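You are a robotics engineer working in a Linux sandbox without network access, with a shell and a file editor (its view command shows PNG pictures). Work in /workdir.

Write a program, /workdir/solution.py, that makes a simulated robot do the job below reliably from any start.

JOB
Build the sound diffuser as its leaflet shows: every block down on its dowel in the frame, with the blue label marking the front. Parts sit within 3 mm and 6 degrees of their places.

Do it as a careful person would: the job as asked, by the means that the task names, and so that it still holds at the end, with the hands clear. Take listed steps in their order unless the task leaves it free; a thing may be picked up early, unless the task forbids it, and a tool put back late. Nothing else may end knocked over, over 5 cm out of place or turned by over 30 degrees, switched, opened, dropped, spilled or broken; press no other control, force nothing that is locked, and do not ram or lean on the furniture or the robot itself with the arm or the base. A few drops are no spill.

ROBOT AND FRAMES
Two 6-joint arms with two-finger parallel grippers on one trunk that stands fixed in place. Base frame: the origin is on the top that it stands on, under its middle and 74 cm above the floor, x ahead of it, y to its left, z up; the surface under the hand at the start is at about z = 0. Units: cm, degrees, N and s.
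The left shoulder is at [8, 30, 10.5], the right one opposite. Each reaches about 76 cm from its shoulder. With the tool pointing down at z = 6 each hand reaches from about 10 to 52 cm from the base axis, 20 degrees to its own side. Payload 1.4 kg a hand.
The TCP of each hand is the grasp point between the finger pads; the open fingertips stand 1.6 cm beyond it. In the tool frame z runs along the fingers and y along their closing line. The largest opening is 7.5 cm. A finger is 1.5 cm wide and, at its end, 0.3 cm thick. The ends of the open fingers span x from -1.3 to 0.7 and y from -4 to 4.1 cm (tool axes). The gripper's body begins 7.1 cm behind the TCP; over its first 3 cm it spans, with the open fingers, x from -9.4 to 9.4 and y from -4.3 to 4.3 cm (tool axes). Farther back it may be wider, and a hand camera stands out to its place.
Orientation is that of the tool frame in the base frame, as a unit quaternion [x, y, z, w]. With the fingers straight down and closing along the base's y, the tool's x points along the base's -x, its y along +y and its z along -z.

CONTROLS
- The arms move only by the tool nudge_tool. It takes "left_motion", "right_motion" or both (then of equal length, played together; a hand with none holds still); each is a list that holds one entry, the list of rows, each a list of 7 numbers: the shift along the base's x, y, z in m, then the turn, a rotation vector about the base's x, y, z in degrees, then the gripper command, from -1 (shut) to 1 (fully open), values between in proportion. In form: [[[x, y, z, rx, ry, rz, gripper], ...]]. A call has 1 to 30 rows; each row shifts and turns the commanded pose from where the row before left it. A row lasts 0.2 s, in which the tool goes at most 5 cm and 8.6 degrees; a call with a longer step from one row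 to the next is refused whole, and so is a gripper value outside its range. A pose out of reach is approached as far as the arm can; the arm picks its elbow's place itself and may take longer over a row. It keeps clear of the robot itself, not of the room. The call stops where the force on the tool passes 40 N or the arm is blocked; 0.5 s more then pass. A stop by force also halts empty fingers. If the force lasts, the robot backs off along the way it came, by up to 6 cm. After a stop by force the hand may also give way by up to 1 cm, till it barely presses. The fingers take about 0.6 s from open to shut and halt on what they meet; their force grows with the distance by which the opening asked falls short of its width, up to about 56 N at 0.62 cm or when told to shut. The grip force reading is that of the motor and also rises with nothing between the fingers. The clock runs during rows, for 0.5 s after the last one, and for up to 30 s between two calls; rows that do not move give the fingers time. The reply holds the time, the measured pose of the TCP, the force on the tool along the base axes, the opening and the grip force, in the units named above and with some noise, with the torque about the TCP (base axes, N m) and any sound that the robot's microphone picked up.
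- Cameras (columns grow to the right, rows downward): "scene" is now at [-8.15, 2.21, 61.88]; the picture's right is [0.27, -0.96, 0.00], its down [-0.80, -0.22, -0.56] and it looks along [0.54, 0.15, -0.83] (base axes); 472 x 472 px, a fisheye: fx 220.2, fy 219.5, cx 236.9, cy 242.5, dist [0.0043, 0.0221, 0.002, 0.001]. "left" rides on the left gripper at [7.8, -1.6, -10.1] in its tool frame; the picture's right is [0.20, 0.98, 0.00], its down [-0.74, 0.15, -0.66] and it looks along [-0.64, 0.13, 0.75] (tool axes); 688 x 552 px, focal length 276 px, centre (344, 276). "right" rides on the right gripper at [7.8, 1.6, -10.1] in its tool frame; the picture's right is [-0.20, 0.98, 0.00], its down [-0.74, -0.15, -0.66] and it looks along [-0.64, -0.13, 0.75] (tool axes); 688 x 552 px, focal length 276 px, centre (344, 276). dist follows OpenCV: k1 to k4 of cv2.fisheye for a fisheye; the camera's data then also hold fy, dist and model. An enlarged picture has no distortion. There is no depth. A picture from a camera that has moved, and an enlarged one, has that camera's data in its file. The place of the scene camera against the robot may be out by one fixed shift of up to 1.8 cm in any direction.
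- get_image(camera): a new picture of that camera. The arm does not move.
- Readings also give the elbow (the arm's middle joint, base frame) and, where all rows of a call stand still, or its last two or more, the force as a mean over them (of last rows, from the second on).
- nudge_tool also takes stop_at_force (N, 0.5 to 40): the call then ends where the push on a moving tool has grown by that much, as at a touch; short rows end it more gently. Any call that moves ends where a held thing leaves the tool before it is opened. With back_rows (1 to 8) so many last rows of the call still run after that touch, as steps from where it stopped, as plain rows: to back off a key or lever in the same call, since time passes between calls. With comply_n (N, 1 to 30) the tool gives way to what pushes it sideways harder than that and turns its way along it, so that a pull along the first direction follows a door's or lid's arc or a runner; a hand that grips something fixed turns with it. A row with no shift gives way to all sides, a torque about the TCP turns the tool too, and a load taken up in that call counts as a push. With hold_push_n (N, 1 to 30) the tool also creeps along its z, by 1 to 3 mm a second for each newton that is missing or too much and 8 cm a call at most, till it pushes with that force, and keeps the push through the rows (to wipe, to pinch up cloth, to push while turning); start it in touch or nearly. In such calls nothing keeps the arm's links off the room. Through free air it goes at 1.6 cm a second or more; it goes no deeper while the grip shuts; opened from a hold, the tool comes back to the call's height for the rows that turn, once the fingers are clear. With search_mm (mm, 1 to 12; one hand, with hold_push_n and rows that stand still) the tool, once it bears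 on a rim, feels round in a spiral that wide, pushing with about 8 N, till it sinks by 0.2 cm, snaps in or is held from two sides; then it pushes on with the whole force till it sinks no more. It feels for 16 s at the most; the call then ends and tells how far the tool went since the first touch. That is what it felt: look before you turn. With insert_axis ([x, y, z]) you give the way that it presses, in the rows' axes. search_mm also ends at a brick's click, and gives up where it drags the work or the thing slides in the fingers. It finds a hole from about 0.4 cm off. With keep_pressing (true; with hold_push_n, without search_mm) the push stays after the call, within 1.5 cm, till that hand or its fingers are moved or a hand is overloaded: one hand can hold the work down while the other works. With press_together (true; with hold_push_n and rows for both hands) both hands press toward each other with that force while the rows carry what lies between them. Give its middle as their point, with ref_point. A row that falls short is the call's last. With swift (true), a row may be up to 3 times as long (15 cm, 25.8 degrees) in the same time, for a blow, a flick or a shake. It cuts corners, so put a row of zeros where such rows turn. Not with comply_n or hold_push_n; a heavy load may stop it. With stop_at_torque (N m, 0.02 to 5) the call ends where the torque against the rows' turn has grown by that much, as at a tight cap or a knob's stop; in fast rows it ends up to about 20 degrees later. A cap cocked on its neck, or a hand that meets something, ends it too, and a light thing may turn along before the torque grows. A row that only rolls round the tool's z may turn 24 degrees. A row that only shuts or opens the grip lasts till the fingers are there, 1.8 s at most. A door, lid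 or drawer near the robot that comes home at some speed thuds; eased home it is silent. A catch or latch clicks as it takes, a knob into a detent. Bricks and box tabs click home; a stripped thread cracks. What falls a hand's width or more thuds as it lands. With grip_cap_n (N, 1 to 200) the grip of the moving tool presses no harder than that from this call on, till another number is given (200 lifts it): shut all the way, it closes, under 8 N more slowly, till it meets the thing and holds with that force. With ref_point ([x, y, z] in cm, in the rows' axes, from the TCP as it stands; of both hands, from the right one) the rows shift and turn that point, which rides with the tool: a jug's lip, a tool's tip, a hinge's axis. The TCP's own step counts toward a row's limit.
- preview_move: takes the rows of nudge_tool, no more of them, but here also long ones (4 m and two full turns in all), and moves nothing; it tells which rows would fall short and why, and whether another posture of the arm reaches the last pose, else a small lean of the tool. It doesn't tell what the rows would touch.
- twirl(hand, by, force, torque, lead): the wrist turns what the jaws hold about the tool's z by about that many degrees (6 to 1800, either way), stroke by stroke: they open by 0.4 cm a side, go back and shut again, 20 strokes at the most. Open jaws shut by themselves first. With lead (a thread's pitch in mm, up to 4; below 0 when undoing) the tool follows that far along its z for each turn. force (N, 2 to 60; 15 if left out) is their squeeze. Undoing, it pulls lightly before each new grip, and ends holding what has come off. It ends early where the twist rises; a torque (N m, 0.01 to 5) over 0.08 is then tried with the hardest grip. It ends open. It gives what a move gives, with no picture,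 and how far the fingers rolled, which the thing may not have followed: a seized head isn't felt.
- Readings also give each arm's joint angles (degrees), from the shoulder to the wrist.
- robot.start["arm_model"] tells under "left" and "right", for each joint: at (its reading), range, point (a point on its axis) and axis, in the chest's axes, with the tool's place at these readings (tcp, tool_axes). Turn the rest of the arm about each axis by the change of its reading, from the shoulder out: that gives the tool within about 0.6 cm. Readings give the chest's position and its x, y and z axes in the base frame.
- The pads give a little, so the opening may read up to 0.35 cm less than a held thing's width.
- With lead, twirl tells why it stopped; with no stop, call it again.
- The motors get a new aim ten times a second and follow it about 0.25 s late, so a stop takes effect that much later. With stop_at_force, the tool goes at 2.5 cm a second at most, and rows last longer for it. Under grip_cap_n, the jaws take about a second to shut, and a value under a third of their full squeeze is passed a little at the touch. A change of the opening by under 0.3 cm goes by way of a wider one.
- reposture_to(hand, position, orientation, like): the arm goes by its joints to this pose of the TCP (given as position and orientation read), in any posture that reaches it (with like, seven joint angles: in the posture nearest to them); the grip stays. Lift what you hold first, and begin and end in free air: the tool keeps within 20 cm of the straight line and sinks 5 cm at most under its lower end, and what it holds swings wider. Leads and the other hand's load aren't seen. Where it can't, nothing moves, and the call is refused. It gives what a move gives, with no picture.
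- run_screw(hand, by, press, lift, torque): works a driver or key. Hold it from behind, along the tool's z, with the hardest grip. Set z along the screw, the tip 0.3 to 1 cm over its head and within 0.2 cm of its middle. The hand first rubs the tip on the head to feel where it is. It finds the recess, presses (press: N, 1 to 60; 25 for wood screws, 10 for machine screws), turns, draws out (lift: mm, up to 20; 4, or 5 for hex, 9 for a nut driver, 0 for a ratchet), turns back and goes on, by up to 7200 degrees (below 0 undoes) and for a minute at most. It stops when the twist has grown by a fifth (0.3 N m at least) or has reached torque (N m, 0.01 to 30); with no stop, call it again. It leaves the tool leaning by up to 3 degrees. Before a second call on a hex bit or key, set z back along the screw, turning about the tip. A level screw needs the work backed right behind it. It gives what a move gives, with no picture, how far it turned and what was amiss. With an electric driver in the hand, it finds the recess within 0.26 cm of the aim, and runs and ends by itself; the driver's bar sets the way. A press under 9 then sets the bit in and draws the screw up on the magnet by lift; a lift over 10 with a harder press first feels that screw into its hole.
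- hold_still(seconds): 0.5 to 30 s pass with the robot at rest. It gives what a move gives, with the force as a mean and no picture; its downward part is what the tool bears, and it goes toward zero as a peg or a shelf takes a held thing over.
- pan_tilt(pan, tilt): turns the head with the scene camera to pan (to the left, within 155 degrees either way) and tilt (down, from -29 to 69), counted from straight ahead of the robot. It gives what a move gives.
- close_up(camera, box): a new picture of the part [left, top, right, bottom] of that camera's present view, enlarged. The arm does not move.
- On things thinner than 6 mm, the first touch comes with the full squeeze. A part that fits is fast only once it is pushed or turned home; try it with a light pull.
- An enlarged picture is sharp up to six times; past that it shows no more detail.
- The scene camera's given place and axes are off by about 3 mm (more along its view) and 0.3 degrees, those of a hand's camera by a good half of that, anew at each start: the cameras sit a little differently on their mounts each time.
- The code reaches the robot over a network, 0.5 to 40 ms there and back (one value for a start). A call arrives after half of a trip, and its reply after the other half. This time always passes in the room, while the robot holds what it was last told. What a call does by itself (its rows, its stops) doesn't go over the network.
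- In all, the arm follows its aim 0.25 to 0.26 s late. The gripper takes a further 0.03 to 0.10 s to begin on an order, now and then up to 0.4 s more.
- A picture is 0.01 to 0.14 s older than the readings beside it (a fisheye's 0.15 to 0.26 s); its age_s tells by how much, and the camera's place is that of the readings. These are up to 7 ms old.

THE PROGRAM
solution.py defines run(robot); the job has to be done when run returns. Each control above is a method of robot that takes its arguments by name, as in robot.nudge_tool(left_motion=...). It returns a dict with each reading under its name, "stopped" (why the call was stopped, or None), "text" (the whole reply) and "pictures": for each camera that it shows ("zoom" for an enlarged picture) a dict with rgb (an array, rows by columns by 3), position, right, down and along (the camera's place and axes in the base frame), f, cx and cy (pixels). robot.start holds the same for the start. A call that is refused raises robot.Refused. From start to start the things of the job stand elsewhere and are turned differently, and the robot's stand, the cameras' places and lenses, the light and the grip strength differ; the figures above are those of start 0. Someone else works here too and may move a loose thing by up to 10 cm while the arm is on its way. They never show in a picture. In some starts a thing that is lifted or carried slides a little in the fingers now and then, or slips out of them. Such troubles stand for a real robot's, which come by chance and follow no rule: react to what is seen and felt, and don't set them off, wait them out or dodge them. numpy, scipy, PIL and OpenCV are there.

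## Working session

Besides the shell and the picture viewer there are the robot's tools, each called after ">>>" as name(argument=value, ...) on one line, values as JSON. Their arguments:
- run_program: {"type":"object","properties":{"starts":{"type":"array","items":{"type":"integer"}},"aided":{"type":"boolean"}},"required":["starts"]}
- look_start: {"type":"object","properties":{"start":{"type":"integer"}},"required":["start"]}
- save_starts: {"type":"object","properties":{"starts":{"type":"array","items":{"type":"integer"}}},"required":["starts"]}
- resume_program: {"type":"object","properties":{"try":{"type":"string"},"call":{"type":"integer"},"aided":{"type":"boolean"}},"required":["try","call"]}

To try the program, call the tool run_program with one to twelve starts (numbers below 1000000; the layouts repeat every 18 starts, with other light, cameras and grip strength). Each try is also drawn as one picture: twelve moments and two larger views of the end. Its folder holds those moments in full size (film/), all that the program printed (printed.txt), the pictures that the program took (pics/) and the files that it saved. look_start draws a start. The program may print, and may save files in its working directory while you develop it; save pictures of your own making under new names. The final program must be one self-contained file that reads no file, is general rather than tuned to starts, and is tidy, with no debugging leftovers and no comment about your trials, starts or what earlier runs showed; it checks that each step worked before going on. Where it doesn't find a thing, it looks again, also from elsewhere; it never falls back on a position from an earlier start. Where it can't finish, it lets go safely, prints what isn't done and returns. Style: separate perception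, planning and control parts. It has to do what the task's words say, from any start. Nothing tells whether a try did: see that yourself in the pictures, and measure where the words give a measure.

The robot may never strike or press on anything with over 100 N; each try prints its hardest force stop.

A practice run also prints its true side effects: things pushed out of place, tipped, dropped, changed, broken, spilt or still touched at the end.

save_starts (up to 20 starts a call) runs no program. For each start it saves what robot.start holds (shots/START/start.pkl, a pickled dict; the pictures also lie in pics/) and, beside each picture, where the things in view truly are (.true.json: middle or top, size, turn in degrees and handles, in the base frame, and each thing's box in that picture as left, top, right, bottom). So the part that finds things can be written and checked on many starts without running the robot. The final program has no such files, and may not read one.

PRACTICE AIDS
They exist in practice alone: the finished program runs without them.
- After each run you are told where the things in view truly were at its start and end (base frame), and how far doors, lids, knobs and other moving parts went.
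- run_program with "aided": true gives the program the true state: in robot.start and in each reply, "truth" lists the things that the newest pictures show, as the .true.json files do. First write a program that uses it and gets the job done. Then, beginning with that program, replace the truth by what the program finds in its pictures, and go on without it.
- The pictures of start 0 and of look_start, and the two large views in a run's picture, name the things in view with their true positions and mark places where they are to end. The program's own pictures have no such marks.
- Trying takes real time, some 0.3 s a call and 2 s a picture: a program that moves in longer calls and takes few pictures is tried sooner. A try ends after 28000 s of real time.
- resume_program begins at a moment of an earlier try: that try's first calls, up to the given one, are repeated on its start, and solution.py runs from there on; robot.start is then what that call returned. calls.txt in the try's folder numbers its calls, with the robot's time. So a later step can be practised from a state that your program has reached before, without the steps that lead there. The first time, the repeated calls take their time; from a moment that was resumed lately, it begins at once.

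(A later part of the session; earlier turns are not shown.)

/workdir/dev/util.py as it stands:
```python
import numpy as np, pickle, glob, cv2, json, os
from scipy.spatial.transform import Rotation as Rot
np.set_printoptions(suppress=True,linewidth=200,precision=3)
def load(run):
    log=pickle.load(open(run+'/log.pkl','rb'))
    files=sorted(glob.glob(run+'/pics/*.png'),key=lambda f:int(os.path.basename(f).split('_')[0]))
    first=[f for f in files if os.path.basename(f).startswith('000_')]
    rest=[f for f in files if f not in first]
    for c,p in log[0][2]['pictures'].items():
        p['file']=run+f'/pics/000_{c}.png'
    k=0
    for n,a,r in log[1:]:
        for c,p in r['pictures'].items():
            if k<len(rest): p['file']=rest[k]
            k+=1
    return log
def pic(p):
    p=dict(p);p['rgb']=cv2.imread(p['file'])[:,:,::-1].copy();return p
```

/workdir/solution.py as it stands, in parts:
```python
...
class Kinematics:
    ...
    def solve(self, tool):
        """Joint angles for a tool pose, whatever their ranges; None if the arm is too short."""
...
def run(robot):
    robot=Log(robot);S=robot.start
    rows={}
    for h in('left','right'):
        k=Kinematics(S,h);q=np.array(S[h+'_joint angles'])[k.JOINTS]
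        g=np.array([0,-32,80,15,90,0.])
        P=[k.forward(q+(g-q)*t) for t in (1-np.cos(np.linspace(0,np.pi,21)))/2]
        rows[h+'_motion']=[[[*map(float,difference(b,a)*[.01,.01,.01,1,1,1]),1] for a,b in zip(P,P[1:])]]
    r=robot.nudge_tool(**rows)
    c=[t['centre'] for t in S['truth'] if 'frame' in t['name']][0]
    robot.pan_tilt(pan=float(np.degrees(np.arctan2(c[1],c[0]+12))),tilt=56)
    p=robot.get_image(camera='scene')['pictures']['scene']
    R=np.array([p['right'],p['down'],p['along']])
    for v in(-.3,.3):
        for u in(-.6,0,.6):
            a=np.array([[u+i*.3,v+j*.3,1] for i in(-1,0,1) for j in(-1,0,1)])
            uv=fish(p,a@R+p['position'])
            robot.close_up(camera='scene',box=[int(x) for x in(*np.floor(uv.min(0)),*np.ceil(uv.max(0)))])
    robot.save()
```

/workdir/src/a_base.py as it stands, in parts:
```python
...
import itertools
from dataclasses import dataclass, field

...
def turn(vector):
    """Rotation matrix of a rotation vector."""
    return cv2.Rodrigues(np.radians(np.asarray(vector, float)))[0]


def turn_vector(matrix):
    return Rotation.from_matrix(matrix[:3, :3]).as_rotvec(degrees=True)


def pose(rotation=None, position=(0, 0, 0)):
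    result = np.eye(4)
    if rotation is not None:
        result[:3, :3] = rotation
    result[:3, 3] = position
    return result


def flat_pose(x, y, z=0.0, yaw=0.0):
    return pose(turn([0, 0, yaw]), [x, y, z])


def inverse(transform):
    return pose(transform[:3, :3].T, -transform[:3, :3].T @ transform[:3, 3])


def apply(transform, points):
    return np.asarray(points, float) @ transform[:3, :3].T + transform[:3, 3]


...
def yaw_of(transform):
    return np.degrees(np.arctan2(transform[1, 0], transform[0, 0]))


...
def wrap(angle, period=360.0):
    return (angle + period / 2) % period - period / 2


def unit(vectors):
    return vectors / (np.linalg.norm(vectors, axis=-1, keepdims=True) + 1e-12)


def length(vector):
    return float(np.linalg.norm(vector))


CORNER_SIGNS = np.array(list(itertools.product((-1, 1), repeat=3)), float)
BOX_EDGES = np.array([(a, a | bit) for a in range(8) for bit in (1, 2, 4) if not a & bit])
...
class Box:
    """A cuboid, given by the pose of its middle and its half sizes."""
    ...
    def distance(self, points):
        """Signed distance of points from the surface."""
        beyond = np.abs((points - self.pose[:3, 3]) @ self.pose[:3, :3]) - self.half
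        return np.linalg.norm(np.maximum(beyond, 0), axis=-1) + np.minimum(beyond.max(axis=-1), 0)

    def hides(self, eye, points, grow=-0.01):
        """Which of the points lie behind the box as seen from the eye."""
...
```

```bash
cd /workdir; cat > src/b_kit.py <<'E'

# ======================================================================================
# Model of the kit. The frame's own axes: x along its rows, y from the label to the back.
# ======================================================================================

CREAM, ORANGE, RED, BLACK, GREEN, BLUE, WHITE, OTHER = range(8)
KINDS = (CREAM, ORANGE, RED, BLACK)     # in the order of the leaflet's steps
NAMES = ("cream", "orange", "red", "black")
HEIGHTS = (2.8, 4.8, 6.8, 8.8)
WIDTH = 3.8
COLUMNS, ROWS, PITCH = 5, 4, 3.85
CELLS = list(itertools.product(range(COLUMNS), range(ROWS)))
OUTER, INNER = np.array([11.075, 9.55]), np.array([9.675, 7.75])
FLOOR, RIM, DOWEL_TOP, DOWEL_RADIUS = 1.2, 2.2, 2.5, 0.39
LABEL_HALF = 3.5
LEAFLET_LEAN = 15.0


def cell_centre(cell):
    return (np.array(cell) - [(COLUMNS - 1) / 2, (ROWS - 1) / 2]) * PITCH


def seat(cell, kind):
    """Pose in the frame of a block that is down on its dowel."""
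    return flat_pose(*cell_centre(cell), FLOOR + HEIGHTS[kind] / 2)


def block_box(kind, where):
    return Box(where, np.array([WIDTH, WIDTH, HEIGHTS[kind]]) / 2)


def frame_boxes():
    middle, thick = (OUTER + INNER) / 2, (OUTER - INNER) / 2
    boxes = [Box(flat_pose(0, 0, FLOOR / 2), np.r_[OUTER, FLOOR / 2])]
    for side in (-1, 1):
        boxes.append(Box(flat_pose(side * middle[0], 0, RIM / 2), np.array([thick[0], OUTER[1], RIM / 2])))
        boxes.append(Box(flat_pose(0, side * middle[1], RIM / 2), np.array([OUTER[0], thick[1], RIM / 2])))
    return boxes


@dataclass
class Shape:
    """Points on the edges of a thing, the edges' directions there, and its solid parts."""
    points: np.ndarray
    tangents: np.ndarray
    boxes: list

    @staticmethod
    def of(edges, boxes, spacing=0.25):
        points, tangents = [], []
        for a, b in edges:
            count = max(1, round(length(b - a) / spacing) - 1)
            points.append(a + np.linspace(0, 1, count + 2)[1:-1, None] * (b - a))
            tangents.append(np.tile(unit(b - a), (count, 1)))
        return Shape(np.vstack(points), np.vstack(tangents), boxes)


def block_shape(kind):
    box = block_box(kind, np.eye(4))
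    return Shape.of(box.edges(), [box])


def frame_shape(seated):
    """The frame with the blocks (a box for each filled cell) that sit in it."""
    edges = []
    for half, z in ((OUTER, RIM), (INNER, RIM), (INNER, FLOOR)):
        ring = np.c_[half * [[1, 1], [-1, 1], [-1, -1], [1, -1], [1, 1]], np.full(5, z)]
        edges += zip(ring, ring[1:])
    angles = np.linspace(0, 2 * np.pi, 13)
    circle = DOWEL_RADIUS * np.c_[np.cos(angles), np.sin(angles)]
    for cell in CELLS:
        if cell in seated:
            edges += list(seated[cell].edges())
        else:
            ring = np.c_[cell_centre(cell) + circle, np.full(len(circle), DOWEL_TOP - 0.12)]
            edges += zip(ring, ring[1:])
    return Shape.of(edges, frame_boxes() + list(seated.values()))


@dataclass(eq=False)
class Block:
    """A block's z axis runs from the end with the hole to the other end."""
    kind: int
    pose: np.ndarray

    @property
    def box(self):
        return block_box(self.kind, self.pose)


@dataclass
class World:
    """What is known of the table."""
    frame: np.ndarray = None
    pattern: dict = None                            # cell: kind of block
    leaflet: Box = None
    room: "Room" = None
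    loose: list = field(default_factory=list)
    seated: dict = field(default_factory=dict)      # cell: box in the frame's axes

    def assembly(self):
        return [Box(self.frame @ box.pose, box.half) for box in frame_boxes() + list(self.seated.values())]

    def loose_boxes(self, without=None):
        return [block.box for block in self.loose if block is not without]

    def open_cells(self, kind):
        return [cell for cell in CELLS if self.pattern[cell] == kind and cell not in self.seated]

    def missing(self, kind):
        return len(self.open_cells(kind)) - sum(block.kind == kind for block in self.loose)

E
cat > src/d_see.py <<'E'

# ======================================================================================
# Perception
# ======================================================================================

TABLE_COLOUR = np.array([84.0, 96.0, 82.0])
EDGE_DIRECTIONS = 12


def camera_pose(picture):
    axes = np.array([picture["right"], picture["down"], picture["along"]]).T
    return pose(Rotation.from_matrix(axes).as_matrix(), picture["position"])


def colour_gain(rgb):
    """Factors that take a camera's colour cast and brightness out, judged by the green table top."""
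    pixels = cv2.blur(rgb, (5, 5)).reshape(-1, 3).astype(float)
    green = (pixels[:, 1] > 35) & (pixels[:, 1] ** 2 > 1.2 * pixels[:, 0] * pixels[:, 2])
    green &= (pixels[:, 1] > 0.98 * pixels[:, 0]) & (pixels[:, 1] > 0.98 * pixels[:, 2])
    return TABLE_COLOUR / np.median(pixels[green], axis=0) if green.sum() > 500 else np.ones(3)


def stitch(pictures):
    """One picture out of enlarged ones that were taken from the same place."""
    f = float(np.mean([p["f"] for p in pictures]))
    low = np.min([np.array([-p["cx"], -p["cy"]]) / p["f"] for p in pictures], axis=0)
    high = np.max([(np.array(p["rgb"].shape[1::-1]) - [p["cx"], p["cy"]]) / p["f"] for p in pictures], axis=0)
    size, centre, total = tuple(int(v) for v in (high - low) * f), -low * f, 0
    for p in pictures:
        rows, columns = (np.minimum(np.arange(n), np.arange(n)[::-1]) for n in p["rgb"].shape[:2])
        weight = np.minimum.outer(rows, columns)[..., None].astype(np.float32) ** 2
        scale = f / p["f"]
        warp = np.c_[scale * np.eye(2), centre - 0.5 - scale * (np.array([p["cx"], p["cy"]]) - 0.5)]
        total = total + cv2.warpAffine(np.dstack([p["rgb"] * weight, weight]), warp, size)
    rgb = np.rint(total[..., :3] / (total[..., 3:] + 1e-6)).astype(np.uint8)
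    return {**pictures[0], "f": f, "cx": centre[0], "cy": centre[1], "rgb": rgb, "covered": total[..., 3] > 4}


class View:
    """A pinhole picture with its camera, its edges and its colours."""

    def __init__(self, picture, where, gain):
        self.rgb, self.pose, self.gain = picture["rgb"], where, gain
        self.f, self.centre = picture["f"], np.array([picture["cx"], picture["cy"]]) - 0.5
        self.size = np.array(self.rgb.shape[1::-1])
        self.usable = np.zeros(self.rgb.shape[:2], np.uint8)
        self.usable[3:-3, 3:-3] = 1
        self.usable &= picture.get("covered", True)

    @property
    def eye(self):
        return self.pose[:3, 3]

    def project(self, points):
        local = (points - self.eye) @ self.pose[:3, :3]
        return local[..., :2] / np.maximum(local[..., 2:], 0.3) * self.f + self.centre

    def rays(self, pixels):
        flat = (np.asarray(pixels, float) - self.centre) / self.f
        return np.concatenate([flat, np.ones_like(flat[..., :1])], axis=-1) @ self.pose[:3, :3].T

    def on_plane(self, pixels, height):
        rays = self.rays(pixels)
        return self.eye + rays * (height - self.eye[2]) / np.minimum(rays[..., 2:], -0.05)

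    def lookup(self, image, pixels, layer=None):
        index = np.clip(np.rint(pixels), 0, self.size - 1).astype(int)
        return image[index[..., 1], index[..., 0]] if layer is None else image[layer, index[..., 1], index[..., 0]]

    def paint(self, image, corners, value, grow=0):
        """Fills the outline of a convex body."""
        outline = cv2.convexHull(np.rint(np.clip(self.project(corners), -2e4, 2e4)).astype(np.int32))
        cv2.fillConvexPoly(image, outline, value)
        if grow:
            cv2.polylines(image, [outline], True, value, 2 * grow)

    def from_above(self, image, grid, height):
        """The image sampled at a grid of x, y positions on a level plane."""
        pixels = self.project(np.dstack([grid, np.full(grid.shape[:2], height)]))
        return cv2.remap(image.astype(np.float32), pixels.astype(np.float32), None, cv2.INTER_LINEAR)

    def sees(self, points, blockers=(), grow=0.1):
        visible = self.lookup(self.usable, self.project(points)) > 0
        for box in blockers:
            visible[visible] = ~box.hides(self.eye, points[visible], grow)
        return visible

    @cached_property
    def gradients(self):
        """Colour gradients along x and y, and the contrast that counts as clear at each pixel."""
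        smooth = cv2.GaussianBlur(self.rgb.astype(np.float32), (0, 0), 0.9)
        clear = 0.35 * np.sqrt(cv2.blur(smooth.max(axis=2), (7, 7)) + 10)
        return cv2.Sobel(smooth, -1, 1, 0) / 8, cv2.Sobel(smooth, -1, 0, 1) / 8, clear

    @cached_property
    def edge_layers(self):
        """For each direction of a line, how clearly such a line passes near each pixel."""
        gx, gy, clear = self.gradients
        xx, xy, yy = (gx * gx).sum(axis=2), (gx * gy).sum(axis=2), (gy * gy).sum(axis=2)
        layers = []
        for angle in np.arange(EDGE_DIRECTIONS) * np.pi / EDGE_DIRECTIONS:
            c, s = float(np.cos(angle)), float(np.sin(angle))
            along = np.abs(c * c * xx + 2 * c * s * xy + s * s * yy)
            contrast = np.maximum(np.sqrt(np.abs(xx + yy - along)) - 2.5 * np.sqrt(along) - 1, 0)
            layers.append(cv2.GaussianBlur(contrast / (contrast + clear), (0, 0), 1.3))
        return np.array(layers)

    def edges_across(self, pixels, normals, reach):
        """Offsets and weights of the edges that cross each pixel's normal."""
        steps = np.arange(-reach - 1, reach + 2)
        line = pixels[:, None] + normals[:, None] * steps[:, None]
        side = (normals[:, ::-1] * [1.5, -1.5])[:, None]
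        gx, gy, clear = (sum(cv2.remap(image, (line + k * side).astype(np.float32), None, cv2.INTER_CUBIC,
                                       borderMode=cv2.BORDER_REPLICATE) for k in (-1, 0, 1)) / 3
                         for image in self.gradients)
        nx, ny = normals.T[:, :, None, None]
        across, along = np.linalg.norm(gx * nx + gy * ny, axis=2), np.linalg.norm(gy * nx - gx * ny, axis=2)
        before, here, after = across[:, :-2], across[:, 1:-1], across[:, 2:]
        contrast = np.maximum(here - 2 * along[:, 1:-1] - 0.5, 0) * ((here > before) & (here >= after))
        fraction = 0.5 * (before - after) / np.minimum(before - 2 * here + after, -1e-6)
        return steps[1:-1] + np.clip(fraction, -0.5, 0.5), contrast / (contrast + clear[:, 1:-1])

    @cached_property
    def colours(self):
        """The colour class of each pixel."""
        smooth = cv2.GaussianBlur(self.rgb.astype(np.float32), (0, 0), 1.2) * self.gain.astype(np.float32)
        red, green, blue = cv2.split(smooth + 3)
        warm, yellow = np.log(red / green), np.log(green / blue)
        return np.select([(yellow < -0.2) & (warm < -0.1) & (blue > 45),
                          (warm > 0.4) & (yellow > 0.7 * warm),
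                          (warm > 0.4) | ((warm > 0.28) & (yellow < 0.5 * warm)),
                          (warm > 0.07) & (yellow > 0.22) & (red > 50),
                          (warm < -0.055) & (yellow > 0.03) & (green > 33),
                          green < 100,
                          yellow < 0.22], [BLUE, ORANGE, RED, CREAM, GREEN, BLACK, WHITE], OTHER).astype(np.uint8)


@dataclass
class Fit:
    pose: np.ndarray
    support: float      # share of the visible edge points that lie on an edge of the picture
    count: int          # number of visible edge points


def align_edges(offsets, weights, jacobian, spread, state, search):
    """The change of pose that brings most edge points onto edges, and how well each then lies."""
    starts, widths = [np.zeros(6)], (1.6, 1.2, 1.0, 0.8, 0.8)
    if search:
        reach = offsets.shape[1] // 2
        near = cv2.GaussianBlur(cv2.dilate(weights.astype(np.float32), np.ones((1, 3))), (9, 1), 1.5)
        some = np.arange(0, len(jacobian), 1 + len(jacobian) // 300)
        random = np.random.default_rng(0)
        trials = random.normal(size=(3000, 6)) * spread * random.uniform(0.4, 1.3, (3000, 1)) - state
        index = np.clip(np.rint(trials @ jacobian[some].T).astype(int) + reach, 0, 2 * reach)
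        starts += list(trials[np.argsort(-near[some, index].sum(axis=1))[:8]])
        widths = (3, 3, 2.5, 2, 2, 1.5, 1.5, 1.2)
    strongest = np.argsort(-weights, axis=1)[:, :8]
    offsets, weights = np.take_along_axis(offsets, strongest, 1), np.take_along_axis(weights, strongest, 1)
    results = []
    for change in starts:
        for width in widths:
            match = weights * np.exp(-0.5 * ((offsets - (jacobian @ change)[:, None]) / width) ** 2)
            total = match.sum(axis=1)
            trust = total / (total + 0.15) / (2 * width ** 2)
            target = (match * offsets).sum(axis=1) / (total + 1e-9)
            change = np.linalg.solve(jacobian.T @ (jacobian * trust[:, None]) + np.diag(spread ** -2.0),
                                     jacobian.T @ (trust * target) - state / spread ** 2)
        results.append((change, match.max(axis=1)))
    return max(results, key=lambda r: r[1].sum() - 0.5 * np.sum(((state + r[0]) / spread) ** 2))


def fit_pose(view, shape, guess, spread, blockers=(), pivot=None, search=True):
    """Fits a shape's edges to a picture. Spread is the guess's error along and about the pivot's axes."""
    spread, state = np.asarray(spread, float), np.zeros(6)
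    pivot = pose(position=guess[:3, 3]) if pivot is None else pivot
    relative = inverse(pivot) @ guess

    def placed(values):
        return pivot @ pose(turn(values[3:]), values[:3]) @ relative

    for wide in (True, False, False) if search else (False, False):
        where = placed(state)
        visible = view.sees(apply(where, shape.points), blockers)
        for box in shape.boxes:
            visible[visible] = ~box.hides(apply(inverse(where), view.eye), shape.points[visible])
        points = shape.points[visible]
        if len(points) < 12:
            return Fit(guess, 0.0, 0)
        pixels = view.project(apply(where, points))
        along = unit(view.project(apply(where, points + 0.01 * shape.tangents[visible])) - pixels)
        normals = along[:, ::-1] * [-1, 1]
        jacobian = np.array([((view.project(apply(placed(state + step), points)) - pixels) * normals).sum(axis=1)
                             for step in 1e-3 * np.eye(6)]).T * 1e3
        reach = int(np.clip(3 * np.median(np.linalg.norm(jacobian * spread, axis=1)), 5, 90)) if wide else 5
        change, match = align_edges(*view.edges_across(pixels, normals, reach), jacobian, spread, state, wide)
        state = state + change
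    return Fit(placed(state), float(np.mean(match > 0.22)), len(points))


def face_points(half, fractions=(-0.7, 0.0, 0.7)):
    """Points spread over the faces of a box, with the faces' normals."""
    grid = np.array([np.roll([side, a, b], axis) for axis in range(3) for side in (-1.0, 1.0)
                     for a in fractions for b in fractions])
    return grid * half, np.trunc(grid)


def colour_share(view, block, blockers=()):
    """How much of the block's visible surface has its colour, and how much of its near side is visible."""
    points, normals = face_points(block.box.half, np.linspace(-0.8, 0.8, 5))
    points = apply(block.pose, points)
    area = np.prod(block.box.half) / (np.abs(normals) @ block.box.half)
    weight = area * np.maximum((unit(view.eye - points) * (normals @ block.pose[:3, :3].T)).sum(axis=1), 0)
    visible = weight * view.sees(points, blockers)
    right = view.lookup(view.colours, view.project(points)) == block.kind
    return float((visible * right).sum() / (visible.sum() + 1e-9)), float(visible.sum() / weight.sum())


# ---- the frame and the leaflet -------------------------------------------------------

GRID_STEP, GRID_CORNER = 0.5, np.array([-10.0, -90.0])
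GRID = GRID_CORNER + GRID_STEP * np.dstack(np.meshgrid(np.arange(200), np.arange(380)))


def find_frame(view):
    """The pose of the empty frame: a rectangle of pale wood with a blue label on one long side."""
    wood = view.from_above(np.isin(view.colours, (CREAM, BLUE)), GRID, RIM)
    label = view.from_above(view.colours == BLUE, GRID, RIM)
    patch = GRID_STEP * np.dstack(np.meshgrid(np.arange(-36, 37), np.arange(-36, 37)))
    guesses = []
    for yaw in range(0, 360, 4):
        local = patch @ turn([0, 0, yaw])[:2, :2]
        beyond = (np.abs(local) - OUTER).max(axis=2)
        inside, around = beyond < 0, (beyond > 0.3) & (beyond < 2.5)
        front = (np.abs(local[..., 0]) < LABEL_HALF) & (np.abs(local[..., 1] + (OUTER[1] + INNER[1]) / 2) < 1.2)
        score = cv2.filter2D(wood, -1, inside / inside.sum() - around / around.sum())
        score += cv2.filter2D(label, -1, 0.5 * front / front.sum())
        _, best, _, (column, row) = cv2.minMaxLoc(score)
        guesses.append((best, flat_pose(*GRID[row, column], 0, yaw)))
    best, guess = max(guesses, key=lambda g: g[0])
    fit = fit_pose(view, frame_shape({}), guess, [0.6, 0.6, 0.5, 0.2, 0.2, 3])
    front = np.c_[np.linspace(-3, 3, 25), np.full(25, -(OUTER[1] + INNER[1]) / 2), np.full(25, RIM)]
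    labelled = np.mean(view.lookup(view.colours, view.project(apply(fit.pose, front))) == BLUE) > 0.2
    return fit.pose if best > 0.5 and fit.support > 0.5 and labelled else None


def four_corners(contour):
    """Corners of a four-sided outline, from the lower left one counter-clockwise; else None."""
    hull = cv2.convexHull(contour)
    corners = cv2.approxPolyDP(hull, 0.03 * cv2.arcLength(hull, True), True)[:, 0].astype(np.float32)
    if len(corners) != 4 or abs(cv2.contourArea(contour) / cv2.contourArea(corners) - 1) > 0.1:
        return None
    spokes = corners - corners.mean(axis=0)
    return corners[np.argsort(-np.arctan2(spokes[:, 1], spokes[:, 0]))]


def read_panel(view, corners):
    """The kind of block in each cell, if this outline is the leaflet's drawing from above."""
    outline = (OUTER * [[-1, -1], [1, -1], [1, 1], [-1, 1]]).astype(np.float32)
    patch = np.array(list(itertools.product(np.linspace(-1, 1, 5), repeat=2)))
    for first in range(4):
        to_picture = cv2.getPerspectiveTransform(outline, np.roll(corners, first, axis=0))
        label = patch * [LABEL_HALF - 0.8, 0.3] - [0, (OUTER[1] + INNER[1]) / 2]
        spots = np.array([cell_centre(cell) + patch for cell in CELLS] + [label])
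        samples = view.lookup(cv2.blur(view.rgb, (3, 3)), cv2.perspectiveTransform(spots, to_picture)) * view.gain
        red, green, blue = np.median(samples, axis=1).T + 3
        if blue[-1] < 1.2 * red[-1] or np.median(samples.std(axis=1).max(axis=1)) > 8:
            continue
        warm, yellow = np.log(red / green)[:-1], np.log(green / blue)[:-1]
        kinds = np.where(warm > 0.36, np.where(yellow > 0.7 * warm, ORANGE, RED),
                         np.where(green[:-1] > 0.65 * green[:-1].max(), CREAM, BLACK))
        if all(np.sum(kinds == kind) == len(CELLS) // len(KINDS) for kind in KINDS):
            return dict(zip(CELLS, kinds.tolist()))
    return None


def paper_mask(view):
    """Where the picture shows white paper."""
    smooth = cv2.GaussianBlur(view.rgb.astype(np.float32), (0, 0), 0.7) * view.gain
    return ((smooth.min(axis=2) > 85) & (smooth.min(axis=2) > 0.72 * smooth.max(axis=2))).astype(np.uint8)


def find_panel(view):
    """The corners of the leaflet's drawing from above and the pattern that it shows; else None."""
    size = max(3, int(view.f / 130))
    drawn = cv2.morphologyEx(1 - paper_mask(view), cv2.MORPH_OPEN, np.ones((size | 1, size | 1), np.uint8))
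    for contour in cv2.findContours(drawn, cv2.RETR_LIST, cv2.CHAIN_APPROX_SIMPLE)[0]:
        corners = four_corners(contour) if cv2.contourArea(contour) > (0.06 * view.f) ** 2 else None
        pattern = None if corners is None else read_panel(view, corners)
        if pattern:
            return corners, pattern
    return None


def leaflet_box(view, corners):
    """A slab whose face is the leaflet's plane, found from where the paper ends below the drawing."""
    to_picture = cv2.getPerspectiveTransform(np.float32([[0, 0], [1, 0], [1, 1], [0, 1]]), corners)
    pixels = cv2.perspectiveTransform(np.dstack(np.meshgrid(np.linspace(0, 1, 15), np.linspace(-0.3, 0, 40))),
                                      to_picture)
    foot = view.on_plane(pixels[view.lookup(paper_mask(view), pixels).argmax(axis=0), np.arange(15)], 0.3)
    left, right = view.on_plane(corners[:2], 0.3)
    heading = np.degrees(np.arctan2(*(right - left)[1::-1])) + 90
    nearest = foot[np.argsort(foot @ turn([0, 0, heading])[:, 0])[3]]
    face = flat_pose(*nearest[:2], 0, heading) @ pose(turn([0, LEAFLET_LEAN, 0]))
    return Box(face @ flat_pose(15, 0, 15), np.array([15.0, 100.0, 25.0]))


class Room:
    """Distances from the table's edges, where the walls are, and from the other things that lie on it."""
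    CLUTTER_HEIGHT = 3.0

    def __init__(self, view, known):
        green = cv2.morphologyEx((view.colours == GREEN).astype(np.uint8), cv2.MORPH_OPEN, np.ones((7, 7)))
        plan = (view.from_above(green & view.usable, GRID, 0.0) > 0.5).astype(np.uint8)
        _, labels, stats, _ = cv2.connectedComponentsWithStats(plan)
        table = np.zeros_like(plan)
        cv2.fillConvexPoly(table, cv2.convexHull(cv2.findNonZero(plan & (stats[labels, 4] > 150))), 1)
        strange = view.usable & (view.colours != GREEN)
        for box in known:
            view.paint(strange, box.corners(), 0, grow=6)
        strange = cv2.morphologyEx(strange, cv2.MORPH_OPEN, np.ones((9, 9)))
        free = (view.from_above(strange, GRID, 1.0) < 0.5).astype(np.uint8) | (1 - table)
        self.to_edge, self.to_clutter = (GRID_STEP * cv2.distanceTransform(image, cv2.DIST_L2, 5)
                                         for image in (table, free))

    def distances(self, points):
        index = np.rint((points[..., :2] - GRID_CORNER) / GRID_STEP).astype(int)
        column, row = np.moveaxis(np.clip(index, 0, np.array(GRID.shape[1::-1]) - 1), -1, 0)
        above = np.maximum(points[..., 2] - self.CLUTTER_HEIGHT, 0)
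        return self.to_edge[row, column], np.hypot(self.to_clutter[row, column], above)


# ---- loose blocks --------------------------------------------------------------------

ON_TABLE = [0.25, 0.25, 0.05, 0.1, 0.1, 5]


def score_guesses(view, kind, rotation, centres, free):
    """How well a block in this attitude matches the edges and colours at each of the centres."""
    half = block_box(kind, None).half
    points, normals = face_points(half, (-0.6, 0.6))
    points, normals = points @ rotation.T, normals @ rotation.T
    towards = unit(view.eye - centres)
    pixels = view.project(centres[:, None] + points)
    weight = np.maximum(towards @ normals.T, 0)
    shown = weight * view.lookup(free, pixels)
    colour = (shown * (view.lookup(view.colours, pixels) == kind)).sum(axis=1) / (shown + 0.1 * weight).sum(axis=1)
    likely = colour > 0.45
    ends = view.project(centres[likely, None] + (CORNER_SIGNS * half) @ rotation.T)[:, BOX_EDGES]
    run = ends[:, :, 1] - ends[:, :, 0]
    layer = np.rint(np.arctan2(run[..., 1], run[..., 0]) * EDGE_DIRECTIONS / np.pi).astype(int) % EDGE_DIRECTIONS
    pixels = ends[:, :, :1] + run[:, :, None] * np.array([0.15, 0.38, 0.62, 0.85])[:, None]
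    facing = ((towards[likely] @ rotation)[:, None] * CORNER_SIGNS[BOX_EDGES].mean(axis=1)).max(axis=2) > 0
    shown = facing[..., None] * view.lookup(free, pixels)
    edges = (shown * view.lookup(view.edge_layers, pixels, layer[..., None])).sum(axis=(1, 2))
    scores = np.zeros(len(centres))
    scores[likely] = colour[likely] * edges / (shown.sum(axis=(1, 2)) + 4)
    return scores


def overlaps(box, others, depth=0.4):
    points = apply(box.pose, np.vstack([face_points(box.half, (-0.95, 0, 0.95))[0], np.zeros(3)]))
    return any(other.distance(points).min() < -depth for other in others)


def judge_block(view, kind, guess, spread, blockers, search=True):
    """The block fitted near a guess, and how well the picture bears it out (0 to 1)."""
    fit = fit_pose(view, block_shape(kind), guess, spread, blockers, search=search)
    block = Block(kind, fit.pose)
    colour, _ = colour_share(view, block, blockers)
    return block, fit.support * min(1.0, colour / 0.85) * fit.count / (fit.count + 8)


def resting_attitudes(kind, lying):
    """Attitudes of a block on a level surface, each with the height of its middle."""
    if lying:
        return [(turn([0, 0, yaw]) @ turn([0, 90, 0]), WIDTH / 2) for yaw in range(0, 180, 9)]
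    return [(turn([0, 0, yaw]), HEIGHTS[kind] / 2) for yaw in range(0, 90, 9)]


def guess_blocks(view, kind, attitudes, known, possible, count):
    """The likeliest poses of further blocks of one kind, where the known things don't explain the picture."""
    free = view.usable.copy()
    for box in known:
        view.paint(free, box.corners(), 0, grow=1)
    stride = max(2, round(view.f / 220))
    patches = cv2.blur(((view.colours == kind) & (free > 0)).astype(np.float32), (9 * stride, 9 * stride))
    pixels = np.argwhere(patches[::stride, ::stride] > 0.2)[:, ::-1] * stride
    scores, poses = [], []
    for rotation, height in attitudes:
        centres = view.on_plane(pixels, height)
        centres = centres[possible(centres)]
        score = score_guesses(view, kind, rotation, centres, free)
        for index in np.argsort(-score)[:40 * count]:
            scores.append(score[index])
            poses.append(pose(rotation, centres[index]))
    guesses = []
    for index in np.argsort(scores)[::-1]:
        if scores[index] < 0.08 or len(guesses) == count:
            break
        if all(length(poses[index][:3, 3] - other[:3, 3]) > 1.2 for other in guesses):
            guesses.append(poses[index])
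    return guesses


def find_blocks(view, world, possible, lying=False):
    """Adds the blocks that the world still lacks, the clearest first."""
    for needed in (0.72, 0.62, 0.55):
        known = world.assembly() + world.loose_boxes()
        found = [judge_block(view, kind, guess, ON_TABLE, known)
                 for kind in KINDS if world.missing(kind) > 0
                 for guess in guess_blocks(view, kind, resting_attitudes(kind, lying), known, possible,
                                           2 * world.missing(kind) + 3)]
        for block, quality in sorted(found, key=lambda f: -f[1]):
            if (quality > needed and world.missing(block.kind) > 0
                    and not overlaps(block.box, world.assembly() + world.loose_boxes())):
                world.loose.append(block)
                block.q = quality  # DEV
        world.rej = [(b.kind, b.pose[:2, 3].round(1).tolist(), round(q, 2)) for b, q in found if q > .35 and not overlaps(b.box, world.loose_boxes())] + getattr(world, 'rej', [])  # DEV

E
sed -i 's/^from dataclasses import dataclass, field/from dataclasses import dataclass, field\nfrom functools import cached_property/' src/a_base.py
cat > build.sh <<'E'
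#!/bin/bash
# build.sh [extra dev file]: src/*.py (+ dev/harness.py + extra) -> solution.py ; lib copy in dev/lib.py ; "final" strips DEV lines
cd /workdir; cat src/[a-z]_*.py > dev/lib.py
if [ "$1" == final ]; then grep -v '# DEV$' dev/lib.py > solution.py; elif [ "$1" != lib ]; then cat dev/lib.py dev/harness.py $1 > solution.py; fi
E
chmod +x build.sh; ./build.sh lib
cat > dev/t_see.py <<'E'
import sys,time;sys.path.insert(0,'dev')
from util import load,pic
from lib import *
import pickle
np.set_printoptions(suppress=True,precision=2,linewidth=200)
for run in sys.argv[1:]:
    log=load(run);S=log[0][2];t0=time.time()
    p=stitch([pic(r['pictures']['zoom']) for n,k,r in log if n=='close_up'][:6]);v=View(p,camera_pose(p),colour_gain(p['rgb']))
    w=World();F=find_frame(v);w.frame=flat_pose(*F[:2,3],0,yaw_of(F));v.pose=w.frame@inverse(F)@v.pose
    print(run,F[:3,3],turn_vector(F),S['truth'][0]['centre'])
    c,w.pattern=find_panel(v);w.leaflet=leaflet_box(v,c);print('/'.join(''.join('corb'[w.pattern[i,j]] for i in range(5)) for j in(3,2,1,0)),apply(w.leaflet.pose,[-15,0,-15]),yaw_of(w.leaflet.pose),time.time()-t0)
    w.room=Room(v,[])
    find_blocks(v,w,lambda c:(w.room.distances(c)[0]>2)&(w.leaflet.distance(c)>1)&(c[:,0]>4)&(np.linalg.norm(c-w.frame[:3,3],axis=1)<55))
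    print(len(w.loose),np.array([b.q for b in w.loose]),w.rej,time.time()-t0)
    E=[]
    for t in S['truth'][1:]:
        b=min(w.loose,key=lambda b:length(b.pose[:3,3]-t['centre']));E.append([*(b.pose[:3,3]-t['centre']),wrap(yaw_of(b.pose)-t['yaw'],90)])
    print(np.mean(E,0),np.abs(E-np.mean(E,0)).max(0))
    w.room=Room(v,w.assembly()+w.loose_boxes())
    im=v.rgb[:,:,::-1].copy()
    for b in w.assembly()+w.loose_boxes():
        for e in v.project(b.edges()):cv2.line(im,tuple(e[0].round().astype(int)),tuple(e[1].round().astype(int)),(0,255,0))
    for m,col in((w.room.to_clutter==0,(255,0,255)),(w.room.to_edge==.5,(0,0,255))):
        for u in v.project(np.c_[GRID[m],np.zeros(m.sum())]):cv2.circle(im,tuple(u.astype(int)),1,col)
    pal=np.array([[120,200,230],[0,120,255],[0,0,200],[0,0,0],[0,130,0],[255,0,0],[255,255,255],[128,128,128]],np.uint8)
    cv2.imwrite('v/a.png',cv2.resize(np.hstack([im,pal[v.colours]]),None,fx=.72,fy=.72,interpolation=cv2.INTER_AREA))
E
python3 dev/t_see.py runs/006_start{0,13,6}
```

```text
runs/006_start0 [37.43 20.26  0.25] [ -0.19   0.11 -93.64] [38.4, 19.6, 1.3]
rcbob/obcrc/borcr/crobo [56.4  15.13  0.  ] 5.02032857113855 1.672825813293457
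20 [0.9  0.89 0.88 0.88 0.85 0.83 0.82 0.81 0.81 0.8  0.79 0.79 0.75 0.72 0.86 0.83 0.82 0.71 0.65 0.64] [(1, [42.4, 40.3], 0.36), (0, [44.9, -15.6], 0.71), (0, [20.8, 54.5], 0.65), (0, [30.2, 36.5], 0.64), (0, [23.8, -3.1], 0.49), (1, [45.5, 43.5], 0.71), (1, [43.3, 41.4], 0.36), (1, [45.7, 3.7], 0.38), (1, [45.5, 43.5], 0.71)] 3.8764309883117676
[-0.91  0.64 -0.03 -0.39] [0.12 0.11 0.04 1.64]
runs/006_start13 [38.75 19.4  -0.1 ] [ -0.21  -0.   -14.05] [38.3, 19.1, 1.3]
rcbob/obcrc/borcr/crobo [55.15  1.01  0.  ] 2.2065022692532636 1.629690170288086
19 [0.9  0.9  0.89 0.88 0.88 0.87 0.87 0.83 0.83 0.79 0.78 0.77 0.77 0.75 0.75 0.87 0.73 0.66 0.62] [(2, [14.9, 38.9], 0.36), (2, [14.9, 38.9], 0.36), (0, [27.2, -3.4], 0.66), (0, [23.1, 55.3], 0.62), (0, [35.3, 48.9], 0.58), (1, [47.4, 1.0], 0.42), (2, [14.9, 38.9], 0.36)] 3.880124807357788
[ 0.77 -0.02  0.04  1.68] [ 3.14  6.06  0.92 21.  ]
runs/006_start6 [38.3  37.36  0.58] [ -0.18   0.32 -82.53] [38.9, 38.3, 1.3]
rcbob/obcrc/borcr/crobo [54.28 27.63  0.  ] -1.8045377018412692 1.5671148300170898
20 [0.92 0.89 0.89 0.88 0.86 0.85 0.82 0.81 0.81 0.8  0.79 0.78 0.77 0.76 0.75 0.86 0.83 0.69 0.66 0.55] [(2, [26.6, 61.2], 0.37), (3, [14.1, 33.7], 0.55), (3, [15.3, 34.7], 0.4), (0, [34.1, 3.0], 0.66), (0, [29.0, 16.2], 0.56), (1, [49.3, 21.1], 0.63), (2, [23.8, 58.4], 0.65), (2, [21.9, 55.9], 0.36), (2, [22.9, 58.1], 0.36), (3, [14.1, 33.7], 0.55)] 4.405029058456421
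[-0.56 -0.91 -0.02  0.05] [0.09 0.1  0.02 1.61]
```

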